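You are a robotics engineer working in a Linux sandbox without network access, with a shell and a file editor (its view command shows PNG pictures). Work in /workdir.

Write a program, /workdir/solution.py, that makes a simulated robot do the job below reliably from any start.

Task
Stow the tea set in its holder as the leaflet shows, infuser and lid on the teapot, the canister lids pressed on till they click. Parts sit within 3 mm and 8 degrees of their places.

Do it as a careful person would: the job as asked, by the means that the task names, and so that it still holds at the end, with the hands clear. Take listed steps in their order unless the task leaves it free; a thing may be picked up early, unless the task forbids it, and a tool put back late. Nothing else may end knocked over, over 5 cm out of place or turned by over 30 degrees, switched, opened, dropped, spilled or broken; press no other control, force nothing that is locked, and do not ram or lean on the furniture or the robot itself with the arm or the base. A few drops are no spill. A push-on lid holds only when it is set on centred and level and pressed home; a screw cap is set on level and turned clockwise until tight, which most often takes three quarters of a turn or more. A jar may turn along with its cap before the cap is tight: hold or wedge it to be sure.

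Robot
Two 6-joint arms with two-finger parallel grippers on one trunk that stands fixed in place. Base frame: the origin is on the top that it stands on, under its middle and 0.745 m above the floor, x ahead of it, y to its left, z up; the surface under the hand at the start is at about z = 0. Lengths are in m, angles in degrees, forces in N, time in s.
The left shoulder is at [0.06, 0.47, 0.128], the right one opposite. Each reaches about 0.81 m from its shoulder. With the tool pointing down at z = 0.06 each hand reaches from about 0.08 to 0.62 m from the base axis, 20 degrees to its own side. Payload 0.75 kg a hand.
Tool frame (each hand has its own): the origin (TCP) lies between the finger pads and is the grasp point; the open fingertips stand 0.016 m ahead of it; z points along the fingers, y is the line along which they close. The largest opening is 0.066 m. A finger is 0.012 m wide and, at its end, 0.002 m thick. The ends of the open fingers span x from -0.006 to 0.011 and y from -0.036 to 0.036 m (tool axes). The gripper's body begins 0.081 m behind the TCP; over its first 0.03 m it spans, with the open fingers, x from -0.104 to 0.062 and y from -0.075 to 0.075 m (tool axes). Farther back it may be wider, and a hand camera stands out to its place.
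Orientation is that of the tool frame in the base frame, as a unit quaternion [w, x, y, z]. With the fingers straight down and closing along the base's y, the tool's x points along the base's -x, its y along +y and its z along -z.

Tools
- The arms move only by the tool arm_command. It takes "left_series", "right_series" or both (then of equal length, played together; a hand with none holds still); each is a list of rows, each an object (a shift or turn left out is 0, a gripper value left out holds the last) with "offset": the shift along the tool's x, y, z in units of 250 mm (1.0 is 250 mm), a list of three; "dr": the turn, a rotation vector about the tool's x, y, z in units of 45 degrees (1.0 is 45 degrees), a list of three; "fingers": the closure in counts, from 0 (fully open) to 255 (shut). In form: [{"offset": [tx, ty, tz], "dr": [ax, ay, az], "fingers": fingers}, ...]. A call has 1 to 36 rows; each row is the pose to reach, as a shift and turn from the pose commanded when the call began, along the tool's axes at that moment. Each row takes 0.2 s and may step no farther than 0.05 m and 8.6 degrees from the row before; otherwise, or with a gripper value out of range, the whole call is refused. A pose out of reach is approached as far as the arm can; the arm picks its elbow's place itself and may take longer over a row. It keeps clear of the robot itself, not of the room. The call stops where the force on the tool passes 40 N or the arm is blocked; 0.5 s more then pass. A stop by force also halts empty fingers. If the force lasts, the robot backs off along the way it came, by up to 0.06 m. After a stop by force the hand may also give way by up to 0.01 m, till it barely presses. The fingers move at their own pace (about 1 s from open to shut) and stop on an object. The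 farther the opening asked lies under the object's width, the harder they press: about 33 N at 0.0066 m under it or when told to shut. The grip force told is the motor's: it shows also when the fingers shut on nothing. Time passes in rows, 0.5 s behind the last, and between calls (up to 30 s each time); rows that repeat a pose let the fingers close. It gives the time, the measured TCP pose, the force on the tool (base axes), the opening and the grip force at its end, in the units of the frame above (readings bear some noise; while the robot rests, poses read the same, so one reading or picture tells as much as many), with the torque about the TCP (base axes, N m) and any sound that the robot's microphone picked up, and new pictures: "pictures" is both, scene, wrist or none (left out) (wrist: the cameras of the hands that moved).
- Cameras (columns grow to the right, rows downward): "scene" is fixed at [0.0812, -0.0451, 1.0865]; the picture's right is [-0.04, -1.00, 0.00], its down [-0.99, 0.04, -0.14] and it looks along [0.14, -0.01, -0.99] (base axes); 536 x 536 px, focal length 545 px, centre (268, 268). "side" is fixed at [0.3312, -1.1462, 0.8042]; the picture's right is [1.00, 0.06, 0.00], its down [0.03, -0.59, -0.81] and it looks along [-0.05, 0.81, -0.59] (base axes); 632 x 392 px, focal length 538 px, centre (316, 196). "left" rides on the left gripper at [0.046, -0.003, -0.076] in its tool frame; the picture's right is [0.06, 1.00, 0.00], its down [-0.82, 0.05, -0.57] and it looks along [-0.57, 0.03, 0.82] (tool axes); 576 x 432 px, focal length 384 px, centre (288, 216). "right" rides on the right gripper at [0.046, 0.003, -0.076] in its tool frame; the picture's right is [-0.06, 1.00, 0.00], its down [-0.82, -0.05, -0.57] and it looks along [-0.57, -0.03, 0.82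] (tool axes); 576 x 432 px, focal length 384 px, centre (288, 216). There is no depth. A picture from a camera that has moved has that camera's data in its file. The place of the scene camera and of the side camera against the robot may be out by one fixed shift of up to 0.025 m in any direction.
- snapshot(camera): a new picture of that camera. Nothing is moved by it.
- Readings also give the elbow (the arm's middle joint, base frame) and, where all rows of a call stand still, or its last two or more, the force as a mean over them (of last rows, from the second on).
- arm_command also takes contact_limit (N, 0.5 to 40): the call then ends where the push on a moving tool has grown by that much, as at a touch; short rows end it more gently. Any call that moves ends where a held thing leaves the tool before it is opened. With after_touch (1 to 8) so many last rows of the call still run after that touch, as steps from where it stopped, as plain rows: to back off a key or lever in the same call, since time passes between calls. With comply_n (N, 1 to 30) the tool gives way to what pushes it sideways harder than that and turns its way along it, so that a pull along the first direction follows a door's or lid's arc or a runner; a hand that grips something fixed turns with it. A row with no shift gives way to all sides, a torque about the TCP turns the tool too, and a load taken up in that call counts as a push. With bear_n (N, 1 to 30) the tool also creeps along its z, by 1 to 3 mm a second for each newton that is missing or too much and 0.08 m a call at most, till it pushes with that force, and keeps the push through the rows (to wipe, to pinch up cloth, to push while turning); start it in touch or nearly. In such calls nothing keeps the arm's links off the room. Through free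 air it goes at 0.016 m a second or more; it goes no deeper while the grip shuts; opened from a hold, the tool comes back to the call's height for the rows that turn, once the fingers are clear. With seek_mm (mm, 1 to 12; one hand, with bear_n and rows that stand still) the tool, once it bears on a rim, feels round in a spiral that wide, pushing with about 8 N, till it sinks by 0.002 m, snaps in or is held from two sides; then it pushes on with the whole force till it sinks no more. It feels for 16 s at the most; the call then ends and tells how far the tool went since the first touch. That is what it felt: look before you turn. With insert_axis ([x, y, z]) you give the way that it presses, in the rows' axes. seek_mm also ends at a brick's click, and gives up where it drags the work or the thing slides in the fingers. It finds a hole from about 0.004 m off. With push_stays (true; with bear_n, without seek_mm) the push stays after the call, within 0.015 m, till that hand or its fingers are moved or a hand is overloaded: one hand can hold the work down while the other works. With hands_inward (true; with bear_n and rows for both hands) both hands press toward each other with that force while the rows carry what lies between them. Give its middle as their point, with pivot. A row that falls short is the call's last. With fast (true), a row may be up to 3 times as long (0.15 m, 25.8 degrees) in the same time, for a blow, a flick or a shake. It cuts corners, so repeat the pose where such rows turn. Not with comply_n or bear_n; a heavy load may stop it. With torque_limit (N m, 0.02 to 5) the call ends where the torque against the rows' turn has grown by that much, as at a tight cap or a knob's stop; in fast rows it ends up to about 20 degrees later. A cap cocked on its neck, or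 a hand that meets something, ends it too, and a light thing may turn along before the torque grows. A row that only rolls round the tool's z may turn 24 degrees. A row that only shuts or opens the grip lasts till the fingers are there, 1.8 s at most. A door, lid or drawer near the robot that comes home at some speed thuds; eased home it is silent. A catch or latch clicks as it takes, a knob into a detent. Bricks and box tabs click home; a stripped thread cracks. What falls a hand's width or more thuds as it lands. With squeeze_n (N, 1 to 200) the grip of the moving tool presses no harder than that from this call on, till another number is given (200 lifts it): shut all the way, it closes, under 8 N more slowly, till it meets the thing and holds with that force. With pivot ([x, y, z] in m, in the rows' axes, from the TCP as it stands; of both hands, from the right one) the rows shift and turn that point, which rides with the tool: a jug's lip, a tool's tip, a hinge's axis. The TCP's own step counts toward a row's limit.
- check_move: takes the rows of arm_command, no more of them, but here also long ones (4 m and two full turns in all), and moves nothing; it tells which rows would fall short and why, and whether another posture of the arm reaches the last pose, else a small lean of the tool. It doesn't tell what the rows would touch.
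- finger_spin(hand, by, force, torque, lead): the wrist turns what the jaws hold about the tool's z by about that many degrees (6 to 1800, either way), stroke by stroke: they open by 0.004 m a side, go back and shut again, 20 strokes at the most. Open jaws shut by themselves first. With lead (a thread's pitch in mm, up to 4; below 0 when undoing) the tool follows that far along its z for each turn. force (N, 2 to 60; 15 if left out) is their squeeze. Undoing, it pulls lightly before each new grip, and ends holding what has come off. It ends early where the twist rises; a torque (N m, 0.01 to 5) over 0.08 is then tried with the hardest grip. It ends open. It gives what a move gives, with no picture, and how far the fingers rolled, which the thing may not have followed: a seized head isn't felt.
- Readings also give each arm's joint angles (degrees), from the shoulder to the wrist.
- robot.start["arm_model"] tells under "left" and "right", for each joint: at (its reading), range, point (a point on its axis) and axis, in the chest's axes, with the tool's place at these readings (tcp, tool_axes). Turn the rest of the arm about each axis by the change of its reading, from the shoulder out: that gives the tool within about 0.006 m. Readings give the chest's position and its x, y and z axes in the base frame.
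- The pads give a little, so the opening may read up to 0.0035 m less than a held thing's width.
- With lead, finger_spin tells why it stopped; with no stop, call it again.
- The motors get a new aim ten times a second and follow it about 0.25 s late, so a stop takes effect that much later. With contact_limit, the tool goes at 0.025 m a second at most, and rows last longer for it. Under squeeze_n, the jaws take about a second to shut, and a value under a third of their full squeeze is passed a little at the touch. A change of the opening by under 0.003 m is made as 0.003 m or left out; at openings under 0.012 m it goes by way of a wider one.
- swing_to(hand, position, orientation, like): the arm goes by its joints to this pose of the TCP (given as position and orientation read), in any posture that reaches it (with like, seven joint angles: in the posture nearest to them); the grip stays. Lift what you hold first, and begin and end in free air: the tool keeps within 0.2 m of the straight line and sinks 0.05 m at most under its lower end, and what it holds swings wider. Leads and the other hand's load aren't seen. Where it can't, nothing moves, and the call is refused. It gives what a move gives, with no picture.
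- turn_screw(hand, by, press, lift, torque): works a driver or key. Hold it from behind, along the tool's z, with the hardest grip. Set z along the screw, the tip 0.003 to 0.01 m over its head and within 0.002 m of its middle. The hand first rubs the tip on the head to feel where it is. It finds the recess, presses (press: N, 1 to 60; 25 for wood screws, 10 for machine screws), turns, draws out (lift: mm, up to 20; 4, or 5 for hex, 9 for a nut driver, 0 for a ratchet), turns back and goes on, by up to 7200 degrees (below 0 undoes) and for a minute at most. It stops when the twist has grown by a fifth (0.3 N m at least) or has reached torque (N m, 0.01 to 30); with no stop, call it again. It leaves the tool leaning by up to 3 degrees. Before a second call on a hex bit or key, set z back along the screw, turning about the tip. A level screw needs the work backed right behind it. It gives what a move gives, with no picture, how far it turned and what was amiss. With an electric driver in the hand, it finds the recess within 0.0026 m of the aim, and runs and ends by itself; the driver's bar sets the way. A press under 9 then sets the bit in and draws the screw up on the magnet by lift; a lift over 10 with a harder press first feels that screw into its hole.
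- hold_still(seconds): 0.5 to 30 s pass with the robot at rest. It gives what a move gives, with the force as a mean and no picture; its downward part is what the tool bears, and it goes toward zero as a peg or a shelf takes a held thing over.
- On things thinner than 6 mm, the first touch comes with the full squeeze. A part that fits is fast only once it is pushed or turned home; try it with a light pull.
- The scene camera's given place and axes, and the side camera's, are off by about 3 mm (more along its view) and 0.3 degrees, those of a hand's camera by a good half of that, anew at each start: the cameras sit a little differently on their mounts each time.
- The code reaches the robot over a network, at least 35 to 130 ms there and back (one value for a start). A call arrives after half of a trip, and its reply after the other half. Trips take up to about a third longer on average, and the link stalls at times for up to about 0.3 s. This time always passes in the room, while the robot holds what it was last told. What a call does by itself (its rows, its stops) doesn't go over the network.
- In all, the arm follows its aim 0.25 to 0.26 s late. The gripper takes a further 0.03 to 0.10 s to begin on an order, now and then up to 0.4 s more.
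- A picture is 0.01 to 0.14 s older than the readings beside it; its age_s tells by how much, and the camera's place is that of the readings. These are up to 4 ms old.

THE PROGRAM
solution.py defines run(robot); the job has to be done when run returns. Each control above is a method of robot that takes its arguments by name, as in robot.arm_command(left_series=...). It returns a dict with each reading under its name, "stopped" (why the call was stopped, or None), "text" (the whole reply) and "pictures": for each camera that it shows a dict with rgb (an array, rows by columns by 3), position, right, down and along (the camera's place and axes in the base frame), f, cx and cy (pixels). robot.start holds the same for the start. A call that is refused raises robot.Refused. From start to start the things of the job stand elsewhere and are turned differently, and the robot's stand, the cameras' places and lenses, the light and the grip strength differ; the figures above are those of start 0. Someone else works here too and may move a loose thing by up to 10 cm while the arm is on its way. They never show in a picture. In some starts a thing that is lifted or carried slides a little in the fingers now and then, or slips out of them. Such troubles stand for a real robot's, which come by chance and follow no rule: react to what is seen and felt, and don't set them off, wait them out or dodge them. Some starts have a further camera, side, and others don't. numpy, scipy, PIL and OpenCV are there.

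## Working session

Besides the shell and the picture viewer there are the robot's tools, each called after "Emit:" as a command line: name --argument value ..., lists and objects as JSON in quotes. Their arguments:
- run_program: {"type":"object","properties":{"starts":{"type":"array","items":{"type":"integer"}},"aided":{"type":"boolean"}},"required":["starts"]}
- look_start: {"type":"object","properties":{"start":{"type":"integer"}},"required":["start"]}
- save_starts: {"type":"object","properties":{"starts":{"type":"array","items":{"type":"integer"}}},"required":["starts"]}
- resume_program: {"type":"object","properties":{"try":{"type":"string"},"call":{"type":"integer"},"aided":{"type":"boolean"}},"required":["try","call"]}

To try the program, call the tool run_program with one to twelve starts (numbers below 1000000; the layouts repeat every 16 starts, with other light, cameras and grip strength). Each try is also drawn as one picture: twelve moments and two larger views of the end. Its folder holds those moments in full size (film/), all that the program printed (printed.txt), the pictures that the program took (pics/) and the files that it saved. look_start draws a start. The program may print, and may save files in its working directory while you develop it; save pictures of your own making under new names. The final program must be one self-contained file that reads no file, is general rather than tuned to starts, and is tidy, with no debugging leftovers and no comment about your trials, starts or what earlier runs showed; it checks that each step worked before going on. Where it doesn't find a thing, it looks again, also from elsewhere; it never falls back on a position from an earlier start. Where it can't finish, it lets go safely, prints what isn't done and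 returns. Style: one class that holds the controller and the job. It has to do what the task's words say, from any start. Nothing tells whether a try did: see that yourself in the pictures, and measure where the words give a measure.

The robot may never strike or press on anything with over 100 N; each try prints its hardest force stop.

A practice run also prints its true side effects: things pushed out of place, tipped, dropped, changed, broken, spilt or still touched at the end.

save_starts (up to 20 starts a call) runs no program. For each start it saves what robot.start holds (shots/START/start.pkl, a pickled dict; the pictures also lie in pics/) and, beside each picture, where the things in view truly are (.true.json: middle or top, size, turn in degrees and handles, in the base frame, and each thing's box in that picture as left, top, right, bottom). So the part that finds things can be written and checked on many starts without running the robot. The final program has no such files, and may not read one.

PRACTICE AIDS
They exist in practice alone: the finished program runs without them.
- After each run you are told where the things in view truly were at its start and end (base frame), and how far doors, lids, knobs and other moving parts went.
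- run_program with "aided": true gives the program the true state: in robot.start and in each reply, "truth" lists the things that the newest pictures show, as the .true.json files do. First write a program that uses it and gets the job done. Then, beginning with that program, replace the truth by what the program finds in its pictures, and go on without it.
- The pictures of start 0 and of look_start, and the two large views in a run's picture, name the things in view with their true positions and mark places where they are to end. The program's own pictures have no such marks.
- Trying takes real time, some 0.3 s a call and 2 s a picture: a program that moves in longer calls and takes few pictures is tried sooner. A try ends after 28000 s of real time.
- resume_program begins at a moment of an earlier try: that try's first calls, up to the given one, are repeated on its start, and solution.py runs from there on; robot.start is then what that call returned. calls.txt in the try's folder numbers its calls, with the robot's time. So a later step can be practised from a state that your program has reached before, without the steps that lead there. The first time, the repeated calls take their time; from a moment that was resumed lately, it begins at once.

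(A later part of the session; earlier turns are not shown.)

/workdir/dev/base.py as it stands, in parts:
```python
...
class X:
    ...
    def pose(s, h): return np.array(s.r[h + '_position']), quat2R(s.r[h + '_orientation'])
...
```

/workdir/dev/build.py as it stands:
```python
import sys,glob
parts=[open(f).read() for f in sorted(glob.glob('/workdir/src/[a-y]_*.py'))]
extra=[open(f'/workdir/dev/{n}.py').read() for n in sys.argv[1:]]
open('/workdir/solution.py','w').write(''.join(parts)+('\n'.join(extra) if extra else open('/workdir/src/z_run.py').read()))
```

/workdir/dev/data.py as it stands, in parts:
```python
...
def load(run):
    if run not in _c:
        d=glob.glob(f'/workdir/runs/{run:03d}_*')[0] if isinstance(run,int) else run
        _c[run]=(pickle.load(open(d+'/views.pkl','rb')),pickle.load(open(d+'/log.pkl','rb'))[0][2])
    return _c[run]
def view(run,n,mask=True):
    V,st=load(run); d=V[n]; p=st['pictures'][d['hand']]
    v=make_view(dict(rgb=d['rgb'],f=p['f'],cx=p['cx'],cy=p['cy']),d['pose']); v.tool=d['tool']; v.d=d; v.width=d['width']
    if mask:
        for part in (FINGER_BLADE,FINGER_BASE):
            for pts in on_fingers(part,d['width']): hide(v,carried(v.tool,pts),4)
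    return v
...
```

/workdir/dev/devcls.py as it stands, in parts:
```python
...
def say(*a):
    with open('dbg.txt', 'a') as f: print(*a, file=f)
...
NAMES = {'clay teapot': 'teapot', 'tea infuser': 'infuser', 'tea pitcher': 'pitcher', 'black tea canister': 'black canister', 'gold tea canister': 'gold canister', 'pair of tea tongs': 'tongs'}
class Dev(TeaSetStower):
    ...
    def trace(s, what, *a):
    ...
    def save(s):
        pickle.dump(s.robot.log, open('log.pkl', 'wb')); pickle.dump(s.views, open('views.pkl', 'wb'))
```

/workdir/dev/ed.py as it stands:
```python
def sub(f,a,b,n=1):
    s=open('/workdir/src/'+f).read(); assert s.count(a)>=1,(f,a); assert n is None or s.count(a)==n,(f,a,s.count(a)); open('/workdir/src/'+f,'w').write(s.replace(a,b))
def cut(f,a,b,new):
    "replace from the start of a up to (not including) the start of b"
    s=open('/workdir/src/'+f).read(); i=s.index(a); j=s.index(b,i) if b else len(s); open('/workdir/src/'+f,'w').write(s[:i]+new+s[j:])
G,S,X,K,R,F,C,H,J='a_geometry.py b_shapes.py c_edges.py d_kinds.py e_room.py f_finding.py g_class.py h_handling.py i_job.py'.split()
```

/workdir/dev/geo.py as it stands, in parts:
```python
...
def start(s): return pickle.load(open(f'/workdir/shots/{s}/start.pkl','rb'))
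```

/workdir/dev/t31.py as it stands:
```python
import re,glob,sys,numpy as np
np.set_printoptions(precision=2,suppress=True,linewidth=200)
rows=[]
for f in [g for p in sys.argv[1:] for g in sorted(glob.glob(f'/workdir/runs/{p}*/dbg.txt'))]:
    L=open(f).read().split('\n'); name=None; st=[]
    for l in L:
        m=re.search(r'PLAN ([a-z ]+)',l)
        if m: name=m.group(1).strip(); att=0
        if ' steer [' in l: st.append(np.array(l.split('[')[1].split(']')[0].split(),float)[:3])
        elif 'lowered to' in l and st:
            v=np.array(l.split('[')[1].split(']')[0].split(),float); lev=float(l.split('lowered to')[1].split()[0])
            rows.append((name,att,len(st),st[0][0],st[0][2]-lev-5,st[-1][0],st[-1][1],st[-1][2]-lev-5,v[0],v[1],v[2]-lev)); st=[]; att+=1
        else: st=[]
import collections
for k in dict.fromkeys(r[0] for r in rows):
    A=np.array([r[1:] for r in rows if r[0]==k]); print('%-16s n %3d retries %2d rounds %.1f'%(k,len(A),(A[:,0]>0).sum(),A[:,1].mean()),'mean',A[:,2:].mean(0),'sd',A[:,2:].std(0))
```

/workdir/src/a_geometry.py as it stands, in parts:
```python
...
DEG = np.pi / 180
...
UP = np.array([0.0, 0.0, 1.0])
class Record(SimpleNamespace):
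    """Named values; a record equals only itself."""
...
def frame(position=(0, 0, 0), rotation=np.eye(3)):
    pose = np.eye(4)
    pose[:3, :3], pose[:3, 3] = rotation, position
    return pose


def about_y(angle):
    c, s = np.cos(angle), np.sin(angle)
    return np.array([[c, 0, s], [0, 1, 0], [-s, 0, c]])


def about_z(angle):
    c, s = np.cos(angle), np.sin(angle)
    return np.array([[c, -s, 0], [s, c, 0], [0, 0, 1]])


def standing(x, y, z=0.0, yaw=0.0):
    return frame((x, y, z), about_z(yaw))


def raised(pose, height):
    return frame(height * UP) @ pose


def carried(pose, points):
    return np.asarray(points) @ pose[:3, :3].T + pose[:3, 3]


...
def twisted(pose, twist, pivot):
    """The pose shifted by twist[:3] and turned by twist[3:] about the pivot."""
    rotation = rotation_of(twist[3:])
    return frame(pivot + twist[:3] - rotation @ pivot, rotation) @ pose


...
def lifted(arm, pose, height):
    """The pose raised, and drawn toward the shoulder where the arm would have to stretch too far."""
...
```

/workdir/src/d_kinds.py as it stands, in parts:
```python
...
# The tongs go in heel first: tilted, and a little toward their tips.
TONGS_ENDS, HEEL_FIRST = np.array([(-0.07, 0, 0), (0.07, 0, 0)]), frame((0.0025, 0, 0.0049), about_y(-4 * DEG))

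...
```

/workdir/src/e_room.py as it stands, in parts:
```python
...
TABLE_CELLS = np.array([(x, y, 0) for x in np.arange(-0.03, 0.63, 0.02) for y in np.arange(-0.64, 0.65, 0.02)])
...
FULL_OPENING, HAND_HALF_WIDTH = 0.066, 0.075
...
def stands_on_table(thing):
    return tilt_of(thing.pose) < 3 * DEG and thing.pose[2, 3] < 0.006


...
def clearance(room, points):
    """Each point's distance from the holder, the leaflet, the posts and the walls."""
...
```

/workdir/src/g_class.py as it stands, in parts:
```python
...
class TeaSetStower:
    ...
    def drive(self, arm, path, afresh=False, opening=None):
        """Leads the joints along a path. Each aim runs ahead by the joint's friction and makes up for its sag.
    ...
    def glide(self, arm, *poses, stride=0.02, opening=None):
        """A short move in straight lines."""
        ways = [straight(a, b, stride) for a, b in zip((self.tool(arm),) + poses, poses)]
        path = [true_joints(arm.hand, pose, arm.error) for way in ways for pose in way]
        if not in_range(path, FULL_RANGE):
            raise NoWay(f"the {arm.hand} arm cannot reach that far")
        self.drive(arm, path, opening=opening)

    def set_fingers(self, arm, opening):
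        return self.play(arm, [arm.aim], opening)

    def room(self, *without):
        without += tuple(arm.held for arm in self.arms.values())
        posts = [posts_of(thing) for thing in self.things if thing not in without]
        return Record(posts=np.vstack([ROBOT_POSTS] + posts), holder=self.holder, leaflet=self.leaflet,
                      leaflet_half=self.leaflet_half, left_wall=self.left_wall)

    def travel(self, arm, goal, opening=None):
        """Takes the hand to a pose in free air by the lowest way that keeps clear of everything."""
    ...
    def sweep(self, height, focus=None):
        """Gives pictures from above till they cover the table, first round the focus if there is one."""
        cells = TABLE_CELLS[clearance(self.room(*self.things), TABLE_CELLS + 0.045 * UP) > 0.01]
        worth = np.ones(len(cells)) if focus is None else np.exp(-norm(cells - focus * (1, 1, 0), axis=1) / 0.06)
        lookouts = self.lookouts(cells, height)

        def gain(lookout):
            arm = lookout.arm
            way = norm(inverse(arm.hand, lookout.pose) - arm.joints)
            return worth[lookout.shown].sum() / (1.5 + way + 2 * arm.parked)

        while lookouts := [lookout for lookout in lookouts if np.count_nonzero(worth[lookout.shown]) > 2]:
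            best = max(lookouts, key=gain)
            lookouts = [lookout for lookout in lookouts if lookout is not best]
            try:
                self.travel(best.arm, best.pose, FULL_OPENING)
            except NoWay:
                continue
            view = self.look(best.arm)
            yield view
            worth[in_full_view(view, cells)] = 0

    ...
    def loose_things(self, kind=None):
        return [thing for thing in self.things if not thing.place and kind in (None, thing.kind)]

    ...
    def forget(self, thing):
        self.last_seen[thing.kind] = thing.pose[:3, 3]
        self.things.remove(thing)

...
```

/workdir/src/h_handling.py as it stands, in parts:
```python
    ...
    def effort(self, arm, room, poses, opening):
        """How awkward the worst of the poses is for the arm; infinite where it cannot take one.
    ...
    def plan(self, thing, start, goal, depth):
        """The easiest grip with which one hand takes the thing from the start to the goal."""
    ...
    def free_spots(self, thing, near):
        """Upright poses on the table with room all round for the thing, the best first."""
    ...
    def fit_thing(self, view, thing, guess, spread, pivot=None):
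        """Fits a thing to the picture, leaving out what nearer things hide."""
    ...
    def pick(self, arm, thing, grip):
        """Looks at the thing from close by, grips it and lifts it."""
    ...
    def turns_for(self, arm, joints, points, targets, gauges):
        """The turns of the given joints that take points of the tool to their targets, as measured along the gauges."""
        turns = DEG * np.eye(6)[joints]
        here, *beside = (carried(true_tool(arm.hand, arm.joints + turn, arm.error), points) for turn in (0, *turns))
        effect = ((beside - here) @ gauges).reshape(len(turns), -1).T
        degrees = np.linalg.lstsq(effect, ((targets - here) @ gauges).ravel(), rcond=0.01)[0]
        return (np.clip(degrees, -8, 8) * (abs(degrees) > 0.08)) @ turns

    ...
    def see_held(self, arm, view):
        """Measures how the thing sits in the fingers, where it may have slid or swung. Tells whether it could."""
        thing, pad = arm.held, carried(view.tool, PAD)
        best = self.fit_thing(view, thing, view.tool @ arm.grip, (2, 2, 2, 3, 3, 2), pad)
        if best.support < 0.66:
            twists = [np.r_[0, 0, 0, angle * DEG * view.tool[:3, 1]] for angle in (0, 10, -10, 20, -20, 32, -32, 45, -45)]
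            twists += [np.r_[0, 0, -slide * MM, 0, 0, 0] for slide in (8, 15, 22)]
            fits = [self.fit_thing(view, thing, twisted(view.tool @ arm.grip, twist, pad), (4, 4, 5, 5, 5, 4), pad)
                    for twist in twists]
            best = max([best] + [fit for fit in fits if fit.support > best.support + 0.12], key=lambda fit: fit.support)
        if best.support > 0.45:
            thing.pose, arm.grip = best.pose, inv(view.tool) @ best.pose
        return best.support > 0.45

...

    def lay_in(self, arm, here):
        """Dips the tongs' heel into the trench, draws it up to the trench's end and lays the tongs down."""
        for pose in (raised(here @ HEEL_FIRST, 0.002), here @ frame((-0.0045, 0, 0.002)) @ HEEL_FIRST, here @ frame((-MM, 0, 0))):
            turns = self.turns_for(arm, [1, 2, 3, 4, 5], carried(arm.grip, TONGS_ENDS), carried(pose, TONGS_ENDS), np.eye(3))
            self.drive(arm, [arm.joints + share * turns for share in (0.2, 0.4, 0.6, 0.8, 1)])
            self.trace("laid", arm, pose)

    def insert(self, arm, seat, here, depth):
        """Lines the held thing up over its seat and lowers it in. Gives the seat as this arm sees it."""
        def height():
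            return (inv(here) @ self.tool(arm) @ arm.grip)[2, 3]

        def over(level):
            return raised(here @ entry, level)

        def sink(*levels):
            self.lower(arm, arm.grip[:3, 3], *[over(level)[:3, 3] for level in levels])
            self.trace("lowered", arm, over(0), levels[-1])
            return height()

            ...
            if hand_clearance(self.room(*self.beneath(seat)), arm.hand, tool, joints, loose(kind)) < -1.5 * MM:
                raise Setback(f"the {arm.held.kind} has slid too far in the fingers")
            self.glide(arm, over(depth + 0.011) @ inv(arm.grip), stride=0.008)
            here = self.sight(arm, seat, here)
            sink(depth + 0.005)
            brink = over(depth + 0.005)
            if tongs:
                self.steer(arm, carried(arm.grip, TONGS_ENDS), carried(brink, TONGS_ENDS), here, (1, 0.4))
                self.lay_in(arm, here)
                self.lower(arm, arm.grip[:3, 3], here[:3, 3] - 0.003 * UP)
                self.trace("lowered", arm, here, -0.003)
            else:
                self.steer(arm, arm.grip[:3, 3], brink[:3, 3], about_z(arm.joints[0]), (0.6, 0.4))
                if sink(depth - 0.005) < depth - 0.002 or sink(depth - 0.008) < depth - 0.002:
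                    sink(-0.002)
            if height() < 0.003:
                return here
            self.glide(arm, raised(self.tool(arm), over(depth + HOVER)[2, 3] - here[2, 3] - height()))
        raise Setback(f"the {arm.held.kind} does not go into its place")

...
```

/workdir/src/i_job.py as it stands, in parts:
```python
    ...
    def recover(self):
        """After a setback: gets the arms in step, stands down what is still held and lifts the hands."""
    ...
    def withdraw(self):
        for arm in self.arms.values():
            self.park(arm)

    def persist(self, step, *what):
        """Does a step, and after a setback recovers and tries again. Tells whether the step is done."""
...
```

```bash
cd /workdir; for s in 16 19 20; do echo == $s; sed -n '/PLAN tongs/,$p' runs/024_start$s/dbg.txt | grep -E "PLAN|laid|SEATED|SETBACK|-----|lowered to -3" | cut -c1-170; done; python dev/t31.py 024
```

```text
== 16
 232  375.6 ===== PLAN tongs [314.02 313.51  -0.79] left effort 1.1 lean 0  cpu 27
 253  411.2 laid [-0.08  0.7   1.65 -0.08  1.98  2.37] F [-1.9, 2.0, 1.5] TRUE [ 1. -3.  7.] yaw 0 tilt 6
 254  412.9 laid [ 1.09  0.56 -2.8   1.09 -0.1  -2.43] F [1.7, -4.8, 0.8] TRUE [0. 0. 2.] yaw 0 tilt 2
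 255  414.7 laid [-0.85  0.65  2.62 -0.85  1.03  3.05] F [-1.6, 1.9, 1.6] TRUE [1. 0. 1.] yaw 0 tilt 3
 256  415.9 lowered to -3.0 [ 0.23  0.84  2.45 -2.35  0.77  0.15] F [-3.2, 3.2, 9.1] w 13.4
 262  427.2 SEATED tongs [ 1.34  1.19 -0.32  0.94 -0.11 -0.15] tilt 0.9 TRUE [ 1. -1.  0.] yaw 0 tilt 0
 264  428.6 SEATED tongs [ 1.63  1.38 -0.43  1.3   0.43  0.41] tilt 1.4 TRUE [ 1. -1.  0.] yaw 0 tilt 0
----- out left
 283  462.6 ===== PLAN tongs [370.54 402.24   0.8 ] left effort 1.1 lean 0  cpu 31
 309  505.3 laid [-0.02  0.36  0.08 -0.02  0.86 -0.29] F [1.1, -1.7, 2.1] TRUE [ 1. -3.  4.] yaw 0 tilt 4
 310  507.1 laid [-0.3   0.24 -2.85 -0.3   0.   -3.23] F [1.5, -3.6, 0.2] TRUE [0. 1. 2.] yaw 0 tilt 1
 311  508.8 laid [ 0.15  0.4   1.9   0.14 -0.28  3.02] F [-1.3, 3.0, 1.0] TRUE [0. 0. 0.] yaw 0 tilt 1
 312  510.0 lowered to -3.0 [-0.09  0.56  2.28 -1.02 -0.49 -0.27] F [-0.5, 2.1, 12.8] w 13.7
 318  521.3 SEATED tongs [ 0.97  1.28 -0.39  0.89 -0.06  0.06] tilt 0.9 TRUE [ 1. -1.  0.] yaw 0 tilt 0
 320  522.7 SEATED tongs [ 1.19  1.2  -0.26  1.05  0.54  0.76] tilt 1.2 TRUE [ 1. -1.  0.] yaw 0 tilt 0
----- out left
 339  552.2 ===== PLAN tongs [128.63 269.78  -0.37] left effort 4.2 lean 10  cpu 34
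 362  584.3 laid [1.46 1.23 2.71 1.46 0.62 2.67] F [-1.7, -0.4, 0.8] TRUE [ 1. -4.  7.] yaw 0 tilt 5
 363  586.1 laid [ 1.73  0.83 -1.36  1.73  0.2  -1.21] F [2.0, -2.4, 0.6] TRUE [1. 0. 3.] yaw 0 tilt 3
 364  587.9 laid [0.3  0.59 2.93 0.29 0.55 3.91] F [-1.3, 2.2, 1.4] TRUE [1. 0. 1.] yaw 0 tilt 1
 365  589.6 lowered to -3.0 [ 0.25  1.02  2.63 -0.77 -0.35  0.08] F [-3.4, 4.6, 12.6] w 13.9
 371  601.0 SEATED tongs [ 0.38  1.35 -0.31  0.94 -0.05 -0.07] tilt 0.9 TRUE [1. 0. 0.] yaw 0 tilt 0
 373  602.3 SEATED tongs [ 0.63  1.31 -0.23  1.05  0.31  0.33] tilt 1.1 TRUE [1. 0. 0.] yaw 0 tilt 0
----- out right
 393  638.3 ===== PLAN tongs [ 232.74 -269.94    0.28] right effort 2.7 lean 0  cpu 38
 407  661.0 SETBACK the right arm was stopped: stopped in row 14 (right hand): the held thing left the tool; the commanded pose is now the measured one
 412  667.0 SETBACK no hand can take the tongs to its place
 413  671.8 SETBACK no hand can take the tongs to its place
 414  675.4 SETBACK no hand can take the tongs to its place
 415  678.9 SETBACK no hand can take the tongs to its place
 416  682.4 SETBACK no hand can take the tongs to its place
 417  685.8 SETBACK no hand can take the tongs to its place
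 418  689.4 SETBACK no hand can take the tongs to its place
 419  692.9 SETBACK no hand can take the tongs to its place
 420  696.4 SETBACK no hand can take the tongs to its place
== 19
 219  346.9 ===== PLAN tongs [ -4.85 216.33  -0.02] left effort 2.7 lean 0  cpu 26
 239  380.5 laid [-1.29  0.45 -0.8  -1.29  0.4  -1.61] F [0.7, -0.1, 0.6] TRUE [ 1.6  -2.42  5.  ] yaw 0 tilt 1
 240  382.2 laid [ 0.22 -0.72 -3.    0.22 -0.59 -3.96] F [0.6, -3.6, 0.3] TRUE [-0.18  0.71  3.  ] yaw 0 tilt 1
 241  384.0 laid [ 0.5  -0.1   2.12  0.48 -0.64  4.25] F [-1.8, 3.2, 0.1] TRUE [ 0.74 -0.36  3.  ] yaw 0 tilt 2
 242  385.8 lowered to -3.0 [ 0.63 -0.13  0.69 -1.39 -0.37 -0.07] F [-0.3, 0.4, 6.6] w 14.2
 248  396.0 SEATED tongs [ 1.14  0.84 -0.4   0.94  0.02  0.06] tilt 0.9 TRUE [ 0.67 -1.35  0.  ] yaw 0 tilt 0
 250  397.3 SEATED tongs [ 1.26  0.8  -0.3   1.13  0.51  0.56] tilt 1.2 TRUE [ 0.67 -1.35  0.  ] yaw 0 tilt 0
----- out left
 269  430.7 ===== PLAN tongs [189.79 297.83   0.29] left effort 3.9 lean 10  cpu 30
 293  470.6 laid [-0.17  0.85 -0.05 -0.17  0.16 -0.36] F [0.6, 0.4, 0.8] TRUE [ 1.53 -3.42  4.  ] yaw 0 tilt 3
 294  472.3 laid [ 1.17 -0.89 -2.25  1.17 -0.21 -1.71] F [2.2, -2.9, 0.2] TRUE [-0.25 -0.29  2.  ] yaw 1 tilt 2
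 295  474.1 laid [ 0.16 -0.29  2.23  0.16  0.11  2.57] F [-2.0, 1.0, 1.9] TRUE [ 0.74 -0.36  0.  ] yaw 1 tilt 0
 296  475.2 lowered to -3.0 [ 0.69 -0.03  2.37  0.12 -0.58  0.1 ] F [-0.1, 2.7, 9.8] w 13.9
 302  485.7 SEATED tongs [ 1.61  1.02 -0.24  1.13  0.5   0.9 ] tilt 1.2 TRUE [ 0.6  -2.35  0.  ] yaw 0 tilt 0
 304  487.1 SEATED tongs [ 1.86  0.99 -0.1   1.54  0.85  1.25] tilt 1.8 TRUE [ 0.6  -2.35  0.  ] yaw 0 tilt 0
----- out left
 324  516.9 ===== PLAN tongs [129.15 253.31  -0.27] left effort 2.1 lean 0  cpu 34
 344  546.8 laid [ 0.28  0.81 -0.42  0.28  0.32 -0.07] F [-0.6, -0.2, 2.3] TRUE [ 0.53 -3.35  6.  ] yaw 0 tilt 5
 345  548.5 laid [ 0.27  1.31 -1.98  0.27  0.75 -2.18] F [1.2, -3.8, 0.6] TRUE [1.81 0.57 4.  ] yaw 0 tilt 3
 346  550.3 laid [-0.81 -0.38  1.98 -0.81  0.76  2.64] F [-1.0, 2.3, -0.3] TRUE [0.81 0.64 1.  ] yaw 1 tilt 2
 347  551.4 lowered to -3.0 [-0.33  0.7   1.28 -1.75  0.17  0.55] F [-2.6, 2.6, 3.9] w 14.0
 353  561.9 SEATED tongs [ 0.21  0.53 -0.32  1.02  0.2   0.83] tilt 1.0 TRUE [ 0.74 -0.36  0.  ] yaw 1 tilt 0
 355  563.3 SEATED tongs [ 0.32  0.5  -0.17  1.38  0.67  1.34] tilt 1.5 TRUE [ 0.74 -0.36  0.  ] yaw 1 tilt 0
----- out left
 374  593.4 ===== PLAN tongs [137.06 -91.    -0.03] left effort 1.7 lean 0  cpu 37
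 394  624.0 laid [ 0.95 -0.55  0.63  0.95 -0.4   1.5 ] F [-0.4, -0.5, 2.7] TRUE [ 0.46 -4.35  6.  ] yaw 0 tilt 5
 395  625.8 laid [ 0.28  0.56 -1.66  0.27  0.84 -2.12] F [1.1, -4.6, -0.4] TRUE [0.81 0.64 3.  ] yaw 0 tilt 3
 396  627.5 laid [-0.75  0.38  2.86 -0.75  0.05  3.46] F [-1.1, 2.3, 0.6] TRUE [0.81 0.64 1.  ] yaw 0 tilt 1
 397  629.3 lowered to -3.0 [-1.18  0.91  1.97 -0.64  0.   -0.14] F [-2.7, 4.2, 7.0] w 13.9
 403  639.8 SEATED tongs [-0.52  1.02 -0.28  0.95  0.13 -0.17] tilt 1.0 TRUE [ 0.74 -0.36  0.  ] yaw 0 tilt 0
 405  641.1 SEATED tongs [-0.35  1.03 -0.25  1.2   0.58  0.31] tilt 1.3 TRUE [ 0.74 -0.36  0.  ] yaw 0 tilt 0
----- out left
 426  672.6 ===== PLAN tongs [140.41 -91.07   0.02] left effort 1.7 lean 0  cpu 40
 445  701.7 laid [0.88 0.23 0.21 0.88 0.29 0.73] F [-0.6, -0.4, 2.5] TRUE [ 0.46 -4.35  5.  ] yaw 0 tilt 4
 446  703.4 laid [ 0.77  0.58 -0.67  0.77  0.79 -0.48] F [1.8, -3.7, 1.6] TRUE [ 0.74 -0.36  5.  ] yaw 0 tilt 4
 447  705.2 laid [-0.51  0.43  2.06 -0.51  0.42  2.68] F [-2.2, 2.9, 2.5] TRUE [ 0.74 -0.36  1.  ] yaw 0 tilt 1
 448  706.3 lowered to -3.0 [-0.34  0.75  2.47 -1.01  0.14 -0.08] F [-3.1, 4.8, 8.4] w 13.9
 454  716.8 SEATED tongs [ 0.6   1.17 -0.35  0.89  0.15  0.14] tilt 0.9 TRUE [ 0.67 -1.35  0.  ] yaw 0 tilt 0
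 456  718.1 SEATED tongs [ 0.78  1.19 -0.31  1.13  0.62  0.62] tilt 1.3 TRUE [ 0.67 -1.35  0.  ] yaw 0 tilt 0
== 20
 245  387.2 ===== PLAN tongs [193.8  -28.91  -0.63] left effort 0.5 lean 0  cpu 27
 264  412.3 laid [ 0.02 -0.21 -0.36  0.02 -1.01 -0.31] F [-0.5, -2.2, 0.9] TRUE [ 0. -4.  4.] yaw 0 tilt 4
 265  414.0 laid [-0.11  0.27 -4.11 -0.12  1.15 -4.14] F [0.5, -4.8, -0.6] TRUE [1. 0. 1.] yaw 0 tilt 1
 266  415.8 laid [-1.24 -0.02  2.87 -1.25  0.47  3.6 ] F [-2.1, 3.2, 0.0] TRUE [1. 0. 1.] yaw 0 tilt 1
 267  417.6 lowered to -3.0 [ 0.43  0.51  2.42 -0.89 -0.16  0.19] F [-3.4, 3.1, 2.8] w 14.3
 273  428.1 SEATED tongs [ 1.54  1.35 -0.24  0.97  0.23  0.19] tilt 1.0 TRUE [ 1. -2.  0.] yaw 0 tilt 0
 275  429.5 SEATED tongs [ 1.69  1.38 -0.17  1.33  0.57  0.57] tilt 1.5 TRUE [ 1. -2.  0.] yaw 0 tilt 0
----- out left
 294  458.0 ===== PLAN tongs [101.66 239.76  -0.28] left effort 6.2 lean 10  cpu 30
 320  493.6 laid [-0.75 -0.22 -1.15 -0.75  0.28 -1.18] F [0.4, -0.7, 3.5] TRUE [ 0. -4.  3.] yaw 0 tilt 2
 321  495.4 laid [-0.32 -0.46 -3.62 -0.32 -0.07 -4.43] F [0.6, -4.1, -1.0] TRUE [0. 0. 0.] yaw 0 tilt 0
 322  497.1 laid [-0.58  0.4   3.27 -0.58  1.11  3.31] F [-1.7, 3.6, 0.0] TRUE [ 1. -1.  1.] yaw 0 tilt 1
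 323  498.9 lowered to -3.0 [ 0.29  0.63  2.58 -1.18 -0.07  0.22] F [-1.1, 4.0, 10.8] w 13.9
 329  509.4 SEATED tongs [ 1.76  1.34 -0.23  1.04  0.19  0.18] tilt 1.1 TRUE [ 1. -3.  0.] yaw 0 tilt 0
 331  510.7 SEATED tongs [ 1.87  1.3  -0.15  1.32  0.58  0.6 ] tilt 1.4 TRUE [ 1. -3.  0.] yaw 0 tilt 0
----- out left
 352  544.1 ===== PLAN tongs [147.09 191.19  -0.07] left effort 3.2 lean 0  cpu 32
 374  582.4 laid [1.52 2.65 2.55 1.52 2.11 3.06] F [-0.9, -1.7, 1.6] TRUE [ 3. -5.  8.] yaw 0 tilt 2
 375  584.2 laid [ 1.47  1.32 -0.08  1.46  0.5   1.2 ] F [2.8, -5.0, 3.6] TRUE [ 1. -1.  6.] yaw 0 tilt 0
 376  585.9 laid [-0.96 -0.01  2.35 -0.96  0.1   2.45] F [-2.0, 2.6, 0.6] TRUE [1. 0. 0.] yaw 0 tilt 2
 377  587.1 lowered to -3.0 [ 0.03  0.78  2.   -1.36  0.48  0.04] F [-2.3, 5.3, 5.9] w 13.9
 383  597.7 SEATED tongs [ 1.    1.22 -0.17  1.02  0.27  0.35] tilt 1.1 TRUE [ 1. -2.  0.] yaw 0 tilt 0
 385  599.0 SEATED tongs [ 1.39  1.39 -0.24  1.47  0.68  0.77] tilt 1.6 TRUE [ 1. -2.  0.] yaw 0 tilt 0
----- out left
 404  628.7 ===== PLAN tongs [137.78 -75.87   0.13] left effort 1.2 lean 0  cpu 36
 426  661.5 laid [-0.21 -0.49 -0.42 -0.21 -0.37  0.12] F [0.5, 0.2, 0.3] TRUE [ 0. -4.  6.] yaw 0 tilt 5
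 427  663.2 laid [-0.6   0.79 -3.92 -0.6   0.16 -4.8 ] F [0.9, -5.4, -0.5] TRUE [1. 0. 2.] yaw 0 tilt 2
 428  665.0 laid [-1.31 -0.08  2.18 -1.32 -0.69  3.1 ] F [-2.3, 4.5, -1.3] TRUE [0. 0. 2.] yaw 0 tilt 2
 429  666.8 lowered to -3.0 [ 0.22  0.43  0.86 -1.73  0.35 -0.27] F [-2.6, 6.1, 2.6] w 13.9
 435  677.0 SEATED tongs [ 1.5   0.96 -0.26  0.8  -0.14 -0.41] tilt 0.8 TRUE [ 1. -3.  0.] yaw 0 tilt 0
 437  678.4 SEATED tongs [ 1.87  1.03 -0.16  1.33  0.52  0.32] tilt 1.4 TRUE [ 1. -3.  0.] yaw 0 tilt 0
----- out right
 458  712.9 ===== PLAN tongs [144.31 -75.11   0.04] left effort 1.2 lean 0  cpu 39
 478  749.4 laid [-1.84 -0.93  1.45 -1.84 -0.48  0.23] F [-0.4, 2.1, 0.5] TRUE [ 0. -3.  7.] yaw 0 tilt 4
 479  751.2 laid [1.72 0.35 0.07 1.72 0.44 0.21] F [0.8, -3.8, -0.8] TRUE [ 1. -2.  6.] yaw 0 tilt 5
 480  752.9 laid [-0.61  0.54  4.11 -0.61  0.36  5.41] F [-2.4, 3.3, -0.5] TRUE [ 1. -1.  3.] yaw 0 tilt 2
 481  754.7 lowered to -3.0 [-0.02  0.75  1.21 -0.88 -0.65 -0.13] F [-2.3, 2.9, 4.6] w 13.7
 487  765.2 SEATED tongs [ 1.31  1.29 -0.15  1.    0.01 -0.02] tilt 1.0 TRUE [ 1. -2.  0.] yaw 0 tilt 0
 489  766.5 SEATED tongs [ 1.46  1.41 -0.21  1.22  0.47  0.45] tilt 1.3 TRUE [ 1. -2.  0.] yaw 0 tilt 0
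tasting cup      n  13 retries  0 rounds 3.3 mean [ -0.26 -13.9    0.01   0.12 -14.65   0.43   0.     0.44] sd [0.56 0.63 0.58 0.28 0.87 0.99 0.47 1.72]
aroma cup        n   6 retries  0 rounds 2.8 mean [ -0.06 -17.32   0.16  -0.08 -17.32   0.     0.08  -0.18] sd [1.28 1.93 0.33 0.23 1.78 1.12 0.35 2.19]
```

```bash
cd /workdir; sed -n '/PLAN tongs/,$p' runs/024_start16/dbg.txt | head -26 | cut -c1-150; sed -n '/PLAN tongs/,$p' runs/024_start20/dbg.txt | head -22 | cut -c1-150; grep -h "lowered to -2" runs/024*/dbg.txt | awk -F'[][]' '{print $2}' | awk '{printf "%s ", $3}'; tail -32 runs/024_start16/dbg.txt | head -24 | cut -c1-150
```

```text
 232  375.6 ===== PLAN tongs [314.02 313.51  -0.79] left effort 1.1 lean 0  cpu 27
 235  384.4 holder sup 0.89 n 103 [ 0.2   0.15  0.6   0.   -0.02 -0.02]
 237  388.1 thing sup 0.78 n 132 [-0.5  -0.66  0.5   0.01 -0.02  0.14] tilt 0.1
 240  391.9 thing sup 0.87 n 112 [ 0.61  0.66 -0.02  0.    0.02 -0.04] tilt 0.1
 240  391.9 steer [-0.98 -0.25 -1.56]
 241  393.0 steer [-0.16 -0.68 -1.65]
 244  396.9 gripped tongs w 13.9 [ 2.03  0.02  0.79  0.19 -0.16  0.27]
 246  398.7 thing sup 0.96 n 103 [-0.59 -0.04  1.25  0.26  0.92 -0.13] tilt 1.2
 248  404.5 thing sup 0.83 n 103 [ 0.9   0.06 -0.44 -0.19  1.06 -0.15] tilt 3.1
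 250  406.5 thing sup 0.86 n 107 [ 2.34 -0.12  1.99 -0.2  -1.98  0.06] tilt 6.1
 251  408.4 lowered to 11.0 [-0.79  0.16  9.96 -1.06 -1.63 -0.31] F [1.1, -0.8, 0.2] w 13.4
 251  408.4 steer [-0.46  0.38 -3.38 -1.11 -0.07  1.31]
 252  409.4 steer [ 0.15  0.41 -3.46 -0.52 -0.02  1.43]
 253  411.2 laid [-0.08  0.7   1.65 -0.08  1.98  2.37] F [-1.9, 2.0, 1.5] TRUE [ 1. -3.  7.] yaw 0 tilt 6
 254  412.9 laid [ 1.09  0.56 -2.8   1.09 -0.1  -2.43] F [1.7, -4.8, 0.8] TRUE [0. 0. 2.] yaw 0 tilt 2
 255  414.7 laid [-0.85  0.65  2.62 -0.85  1.03  3.05] F [-1.6, 1.9, 1.6] TRUE [1. 0. 1.] yaw 0 tilt 3
 256  415.9 lowered to -3.0 [ 0.23  0.84  2.45 -2.35  0.77  0.15] F [-3.2, 3.2, 9.1] w 13.4
 262  427.2 holder sup 0.97 n 139 [-0.06  0.07  0.27 -0.04  0.01  0.07]
 262  427.2 thing sup 0.80 n 160 [ 1.54  0.2  -3.1   3.36  0.1  -0.22] tilt 0.9
 262  427.2 SEATED tongs [ 1.34  1.19 -0.32  0.94 -0.11 -0.15] tilt 0.9 TRUE [ 1. -1.  0.] yaw 0 tilt 0
 264  428.6 holder sup 0.97 n 141 [-0.27 -0.13  0.41 -0.11 -0.04  0.02]
 264  428.6 thing sup 0.77 n 158 [ 0.42 -0.07 -0.01  1.34  0.32  0.59] tilt 1.4
 264  428.6 SEATED tongs [ 1.63  1.38 -0.43  1.3   0.43  0.41] tilt 1.4 TRUE [ 1. -1.  0.] yaw 0 tilt 0
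----- out left
 266  433.3 thing sup 0.96 n 130 [-3.91 -0.03  2.72  0.19 -0.79 -0.51] tilt 0.8
 269  436.9 thing sup 0.89 n 112 [ 0.52 -0.25 -0.05 -0.31  0.95 -0.07] tilt 0.2
 245  387.2 ===== PLAN tongs [193.8  -28.91  -0.63] left effort 0.5 lean 0  cpu 27
 247  390.6 holder sup 0.95 n 110 [-0.12 -0.09  0.18  0.   -0.01 -0.01]
 249  392.9 thing sup 0.83 n 132 [-0.36 -0.35  1.21 -0.01 -0.05 -0.49] tilt 0.2
 252  396.6 thing sup 0.89 n 108 [-0.39 -0.18  0.35  0.01 -0.11  0.01] tilt 0.3
 252  396.6 steer [0.96 0.52 2.28]
 255  400.8 gripped tongs w 14.3 [-1.46  0.28 -2.28 -0.12 -0.56  0.02]
 257  402.6 thing sup 0.86 n 99 [ 0.32 -0.12  0.78  0.33  1.03  0.57] tilt 1.6
 259  406.3 thing sup 0.79 n 99 [ 0.07  0.02  0.39  0.09  0.42 -0.02] tilt 3.5
 261  407.6 thing sup 0.79 n 100 [-0.19 -0.09  0.73 -0.03  0.57  0.07] tilt 3.5
 262  409.5 lowered to 11.0 [ 0.11  0.34 10.92  0.26  0.41  0.27] F [-0.5, 0.2, 0.8] w 14.3
 262  409.5 steer [-0.04  0.06  0.49  0.26  0.63 -0.66]
 263  410.5 steer [ 0.03 -0.35  0.4   0.04 -0.53 -0.73]
 264  412.3 laid [ 0.02 -0.21 -0.36  0.02 -1.01 -0.31] F [-0.5, -2.2, 0.9] TRUE [ 0. -4.  4.] yaw 0 tilt 4
 265  414.0 laid [-0.11  0.27 -4.11 -0.12  1.15 -4.14] F [0.5, -4.8, -0.6] TRUE [1. 0. 1.] yaw 0 tilt 1
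 266  415.8 laid [-1.24 -0.02  2.87 -1.25  0.47  3.6 ] F [-2.1, 3.2, 0.0] TRUE [1. 0. 1.] yaw 0 tilt 1
 267  417.6 lowered to -3.0 [ 0.43  0.51  2.42 -0.89 -0.16  0.19] F [-3.4, 3.1, 2.8] w 14.3
 273  428.1 holder sup 0.81 n 137 [-0.48 -0.21 -0.12 -0.01 -0.   -0.11]
 273  428.1 thing sup 0.77 n 159 [ 1.42  0.39 -2.97  1.73  0.67 -0.1 ] tilt 1.0
 273  428.1 SEATED tongs [ 1.54  1.35 -0.24  0.97  0.23  0.19] tilt 1.0 TRUE [ 1. -2.  0.] yaw 0 tilt 0
 275  429.5 holder sup 0.81 n 139 [-0.58 -0.08 -0.17 -0.04 -0.01 -0.03]
 275  429.5 thing sup 0.77 n 159 [ 0.23 -0.56 -0.34  1.34  0.53  0.35] tilt 1.4
 275  429.5 SEATED tongs [ 1.69  1.38 -0.17  1.33  0.57  0.57] tilt 1.5 TRUE [ 1. -2.  0.] yaw 0 tilt 0
0.31 0.61 0.47 0.08 1.23 0.88 0.62 0.7 0.48 0.34 -0.01 1.2 0.54 -0.04 1.28 0.14 0.57 -0.09 0.32  371  601.0 SEATED tongs [ 0.38  1.35 -0.31  0.94 -0.05 -0.07] tilt 0.9 TRUE [1. 0. 0.] yaw 0 tilt 0
 373  602.3 holder sup 0.97 n 141 [ 0.11 -0.21  0.08 -0.05 -0.01  0.06]
 373  602.3 thing sup 0.79 n 160 [ 0.46  0.08 -0.15  1.05  0.26  0.46] tilt 1.1
 373  602.3 SEATED tongs [ 0.63  1.31 -0.23  1.05  0.31  0.33] tilt 1.1 TRUE [1. 0. 0.] yaw 0 tilt 0
----- out right
 376  611.7 thing sup 0.96 n 136 [ 1.07 -0.24  2.04  0.37 -1.81 -0.45] tilt 1.8
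 379  615.4 thing sup 0.90 n 104 [ 0.05 -0.    0.55  0.01 -0.26 -0.06] tilt 2.1
 379  615.4 steer [-1.33 -0.59 -1.12]
 382  619.6 gripped tongs w 14.3 [ 0.01 -0.   -0.25  0.33  0.4  -0.09]
 384  621.6 thing sup 0.86 n 94 [ 0.5  -0.32 -0.45 -0.49  0.96  0.08] tilt 1.9
 386  627.7 thing sup 0.93 n 96 [ 0.86  0.1  -0.05  0.72  0.58 -0.05] tilt 0.8
 393  638.3 thing sup 0.90 n 136 [-1.67 -0.12  0.28  0.01 -0.06  0.05] tilt 0.1
 393  638.3 ===== PLAN tongs [ 232.74 -269.94    0.28] right effort 2.7 lean 0  cpu 38
 395  642.5 holder sup 0.79 n 127 [ 0.13 -0.45  0.19 -0.01  0.    0.09]
 397  646.7 thing sup 0.90 n 136 [ 0.28  0.09  0.51  0.01 -0.06 -0.04] tilt 0.1
 400  650.3 thing sup 0.85 n 104 [ 0.07 -0.19  0.1   0.01 -0.12  0.01] tilt 0.2
 400  650.3 steer [-0.55 -1.19 -0.69]
 401  651.5 steer [-0.2   1.27 -0.9 ]
 404  655.4 gripped tongs w 14.4 [ 0.97  1.09  0.01  0.05  0.09 -0.08]
 406  657.1 thing sup 0.90 n 95 [ 1.38 -0.04  0.71  0.03 -0.06 -0.99] tilt 0.4
   # 407 arm_command stopped in row 14 (right hand): the held thing left the tool; the commanded pose is now the measured one
 407  661.0 SETBACK the right arm was stopped: stopped in row 14 (right hand): the held thing left the tool; the commanded pose is now the measured on
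 412  667.0 stock right [('tongs', 297, -163, 42)] missing 0
 412  667.0 SETBACK no hand can take the tongs to its place
```

```bash
cd /workdir/dev; python - <<'E'
from ed import *
cut(H,'    def lay_in(','    def insert(','''    def draw_up(self, arm, here):
        """Draws the tongs along by the wrist, till their dipped heel is against the end of the trench."""
        ends = carried(here @ frame((-0.002, 0, 0)), TONGS_ENDS)
        turns = self.turns_for(arm, [3, 4, 5], carried(arm.grip, TONGS_ENDS), ends, here[:3, :2])
        self.drive(arm, [arm.joints + share * turns for share in (0.25, 0.5, 0.75, 1)])
        self.trace("laid", arm, here)

''')
sub(H,'''                self.lay_in(arm, here)
''','''                sink(0.001)
                self.draw_up(arm, here)
''')
sub(H,'''            if height() < 0.003:
''','''            if height() < 0.0035:
''')
sub(K,'frame((0.0025, 0, 0.0049), about_y(-4 * DEG))','frame((0.0025, 0, 0.0061), about_y(-5 * DEG))')
sub(H,'''        best = self.fit_thing(view, thing, view.tool @ arm.grip, (2, 2, 2, 3, 3, 2), pad)
''','''        best = self.fit_thing(view, thing, view.tool @ arm.grip, (2, 2, 2, 3, 3, 2), pad)
        if thing.kind == "tongs":
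            # Their height and slope hardly show from here, and are left as they were unless that fits worse.
            unmoved = self.fit_thing(view, thing, view.tool @ arm.grip, (0.5, 2, 0.1, 0.5, 0.1, 2), pad)
            best = unmoved if unmoved.support > best.support - 0.12 else best
''')
E
cat > t34.py <<'E'
from data import *
import sys
run=int(sys.argv[1]) if sys.argv[1].isdigit() else '/workdir/runs/'+sys.argv[1]
V,st=load(run); ns=[int(a) for a in sys.argv[2:]]
from PIL import Image,ImageDraw
W=Image.new('RGB',(576*3,432*((len(ns)+2)//3)))
for i,n in enumerate(ns):
    im=Image.fromarray(np.clip((V[n]['rgb']/255.)**0.7*290,0,255).astype(np.uint8)); ImageDraw.Draw(im).text((4,4),str(n),fill=(255,255,0)); W.paste(im,((i%3)*576,(i//3)*432))
W.save('/workdir/v/a.png')
E
head -5 refine.py; python t34.py 022_start18 530 532 534 536 538 540
```

```text
from core import *
import pickle
np.set_printoptions(linewidth=200,suppress=True,precision=2)
def tool_of(r,h): q=r[h+'_orientation']; return frame(r[h+'_position'],Rotation.from_quat([*q[1:],q[0]]).as_matrix())
def refine(x,sig,pix,views,reaches=(8,6,4,3,3,2,2),rising=False):
```

View /workdir/v/a.png

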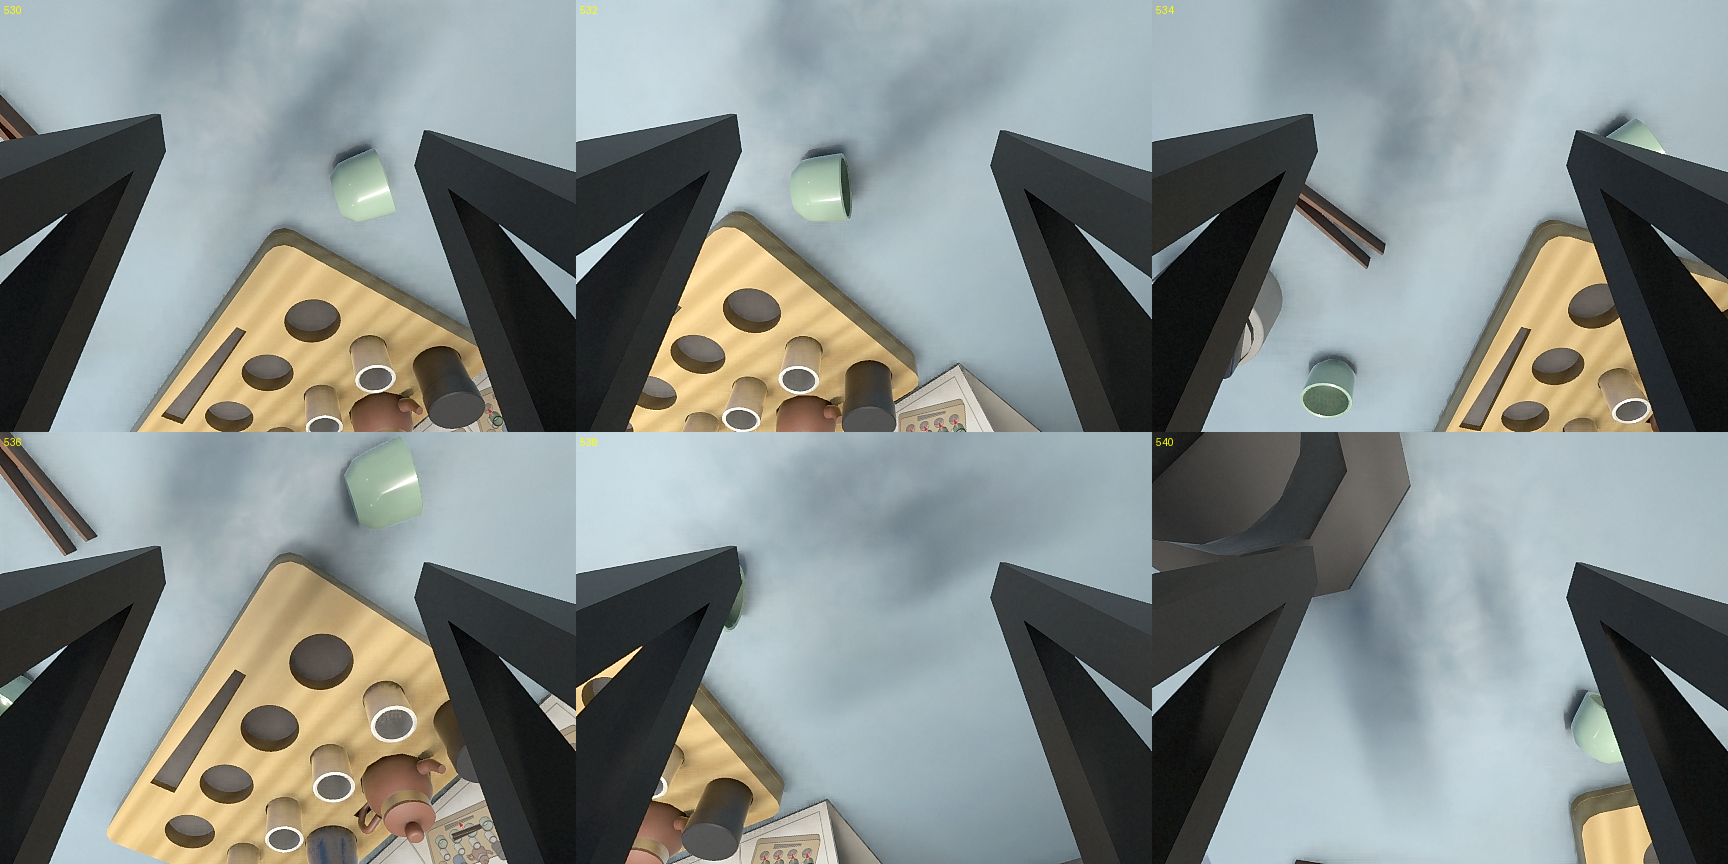

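```bash
cd /workdir/dev; cat core.py | head -20; cat > x_drop.py <<'E'

def run(robot):
    s = Dev(robot); rng = np.random.default_rng(int(abs(robot.start['left_position'][0]) * 1e4)); marks = []
    try:
        s.persist(s.get_bearings); s.persist(s.survey)
        for name in ('teapot', 'black canister', 'aroma cup 1', 'tasting cup 2'): s.persist(s.stow, name)
        kinds = ['aroma cup', 'tasting cup', 'infuser', 'teapot lid', 'pitcher', 'gold canister', 'black lid', 'gold lid', 'aroma cup', 'tasting cup', 'tongs', 'aroma cup']
        for k in kinds:
            try:
                if s.trouble: s.recover(); s.trouble = None
                ts = [t for t in s.loose_things(k) if stands_on_table(t) and not hasattr(t, 'dropped')]
                if not ts: continue
                t = ts[0]; s.tried = []; on = rng.random() < 0.4
                spots = [s.holder @ standing(rng.uniform(-.1, .03), rng.uniform(-.14, .14), 0.03, rng.uniform(0, 6.3)) for _ in range(12)] if on else list(itertools.islice(s.free_spots(t, np.array([rng.uniform(.15, .4), np.sign(t.pose[1, 3]) * 0.27, 0])), 12))
                spots = [p for p in spots if clearance(s.room(t), p[None, :3, 3] + 0.03 * UP)[0] > 0.028]
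                plans = [s.plan(t, t.pose, raised(spot, 0.035), 0) for spot in spots[:6]]
                p = min(plans, key=lambda p: p.effort)
                if not np.isfinite(p.effort): continue
                s.pick(p.arm, t, p.grip); arm = p.arm
                for _ in range(20):
                    tool = p.goal @ inv(arm.grip); ang = rng.uniform(5, 45) * rng.choice([-1, 1]) if k != 'tongs' else 35
                    tool = twisted(tool, np.r_[0, 0, 0, ang * DEG * tool[:3, 1 if k != 'tongs' else 0]], tool[:3, 3])
                    if s.effort(arm, s.room(), [tool], FULL_OPENING) < 10: break
                else: tool = p.goal @ inv(arm.grip)
                s.travel(arm, tool); s.set_fingers(arm, FULL_OPENING); t.pose = s.tool(arm) @ arm.grip; arm.held = None; s.forget(t)
                s.glide(arm, lifted(arm, s.tool(arm), 0.04)); s.robot.hold_still(seconds=2)
                ns = []
                for view, _ in zip(s.sweep(0.2, t.pose[:3, 3]), range(2)): ns.append(view.n)
                tr = [x for x in s.robot.truth if NAMES.get(x['name'], x['name']) == k]
                tr = min(tr, key=lambda x: norm(x['centre'] - t.pose[:3, 3])) if tr else None
                say('DROP', k, 'on holder' if on else 'on table', 'ang %.0f' % ang, t.pose[:3, 3] * 1e3, tr and (tr['centre'], tr['tilt']), ns)
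                marks.append((k, ns, t.pose, tr))
                c = np.array(tr['centre']) if tr else t.pose[:3, 3] * (1, 1, 0)
                s.things.append(Record(kind='tongs' if k == 'tongs' else 'teapot', pose=frame(c - 0.02 * UP, about_z(tr['yaw'] * DEG if tr else 0)), place=None, dropped=True, evidence=1e3))
            except (Setback, s.robot.Refused) as e: say('SETBACK', e); s.trouble = e
        s.withdraw()
    except Exception: say(traceback.format_exc()); print(traceback.format_exc())
    finally: s.save(); pickle.dump(marks, open('marks.pkl', 'wb'))
E
python - <<'E'
from ed import *
sub(C,'''        cells = TABLE_CELLS[clearance(self.room(*self.things), TABLE_CELLS + 0.045 * UP) > 0.01]
''','''        cells = TABLE_CELLS[clearance(self.room(*self.things), TABLE_CELLS + 0.045 * UP) > 0.01]
''')
E
cd ..; python dev/build.py devcls x_drop; python -c "import solution"
```

```text
import glob
exec(compile("".join(open(f).read() for f in sorted(glob.glob("/workdir/src/[a-y]_*.py"))),"solution","exec"))
def draw(view,shape,pose,scale=2,im=None,col=(255,0,0),gamma=0.6):
    if im is None: im=cv2.resize(np.clip((view.rgb/255.)**gamma*280,0,255).astype(np.uint8),None,fx=scale,fy=scale,interpolation=cv2.INTER_CUBIC)
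    px,n,_=outline_in(view,shape,pose,pose[:3,3]); s=in_sight(view,px)
    for p,ok in zip(px,s):
        if np.all(abs(p)<3000): cv2.circle(im,tuple(np.round((p*scale-0.5)*16).astype(int)),16,col if ok else (90,90,255),-1,cv2.LINE_AA,4)
    return im
def crop(view,pose,im,scale,half,h=0.02):
    c=project(view,carried(pose,[0,0,h]))*scale; x,y=int(c[0]),int(c[1]); P=cv2.copyMakeBorder(im,half,half,half,half,cv2.BORDER_CONSTANT)
    x=np.clip(x,0,im.shape[1]);y=np.clip(y,0,im.shape[0]); return P[y:y+2*half,x:x+2*half]
```

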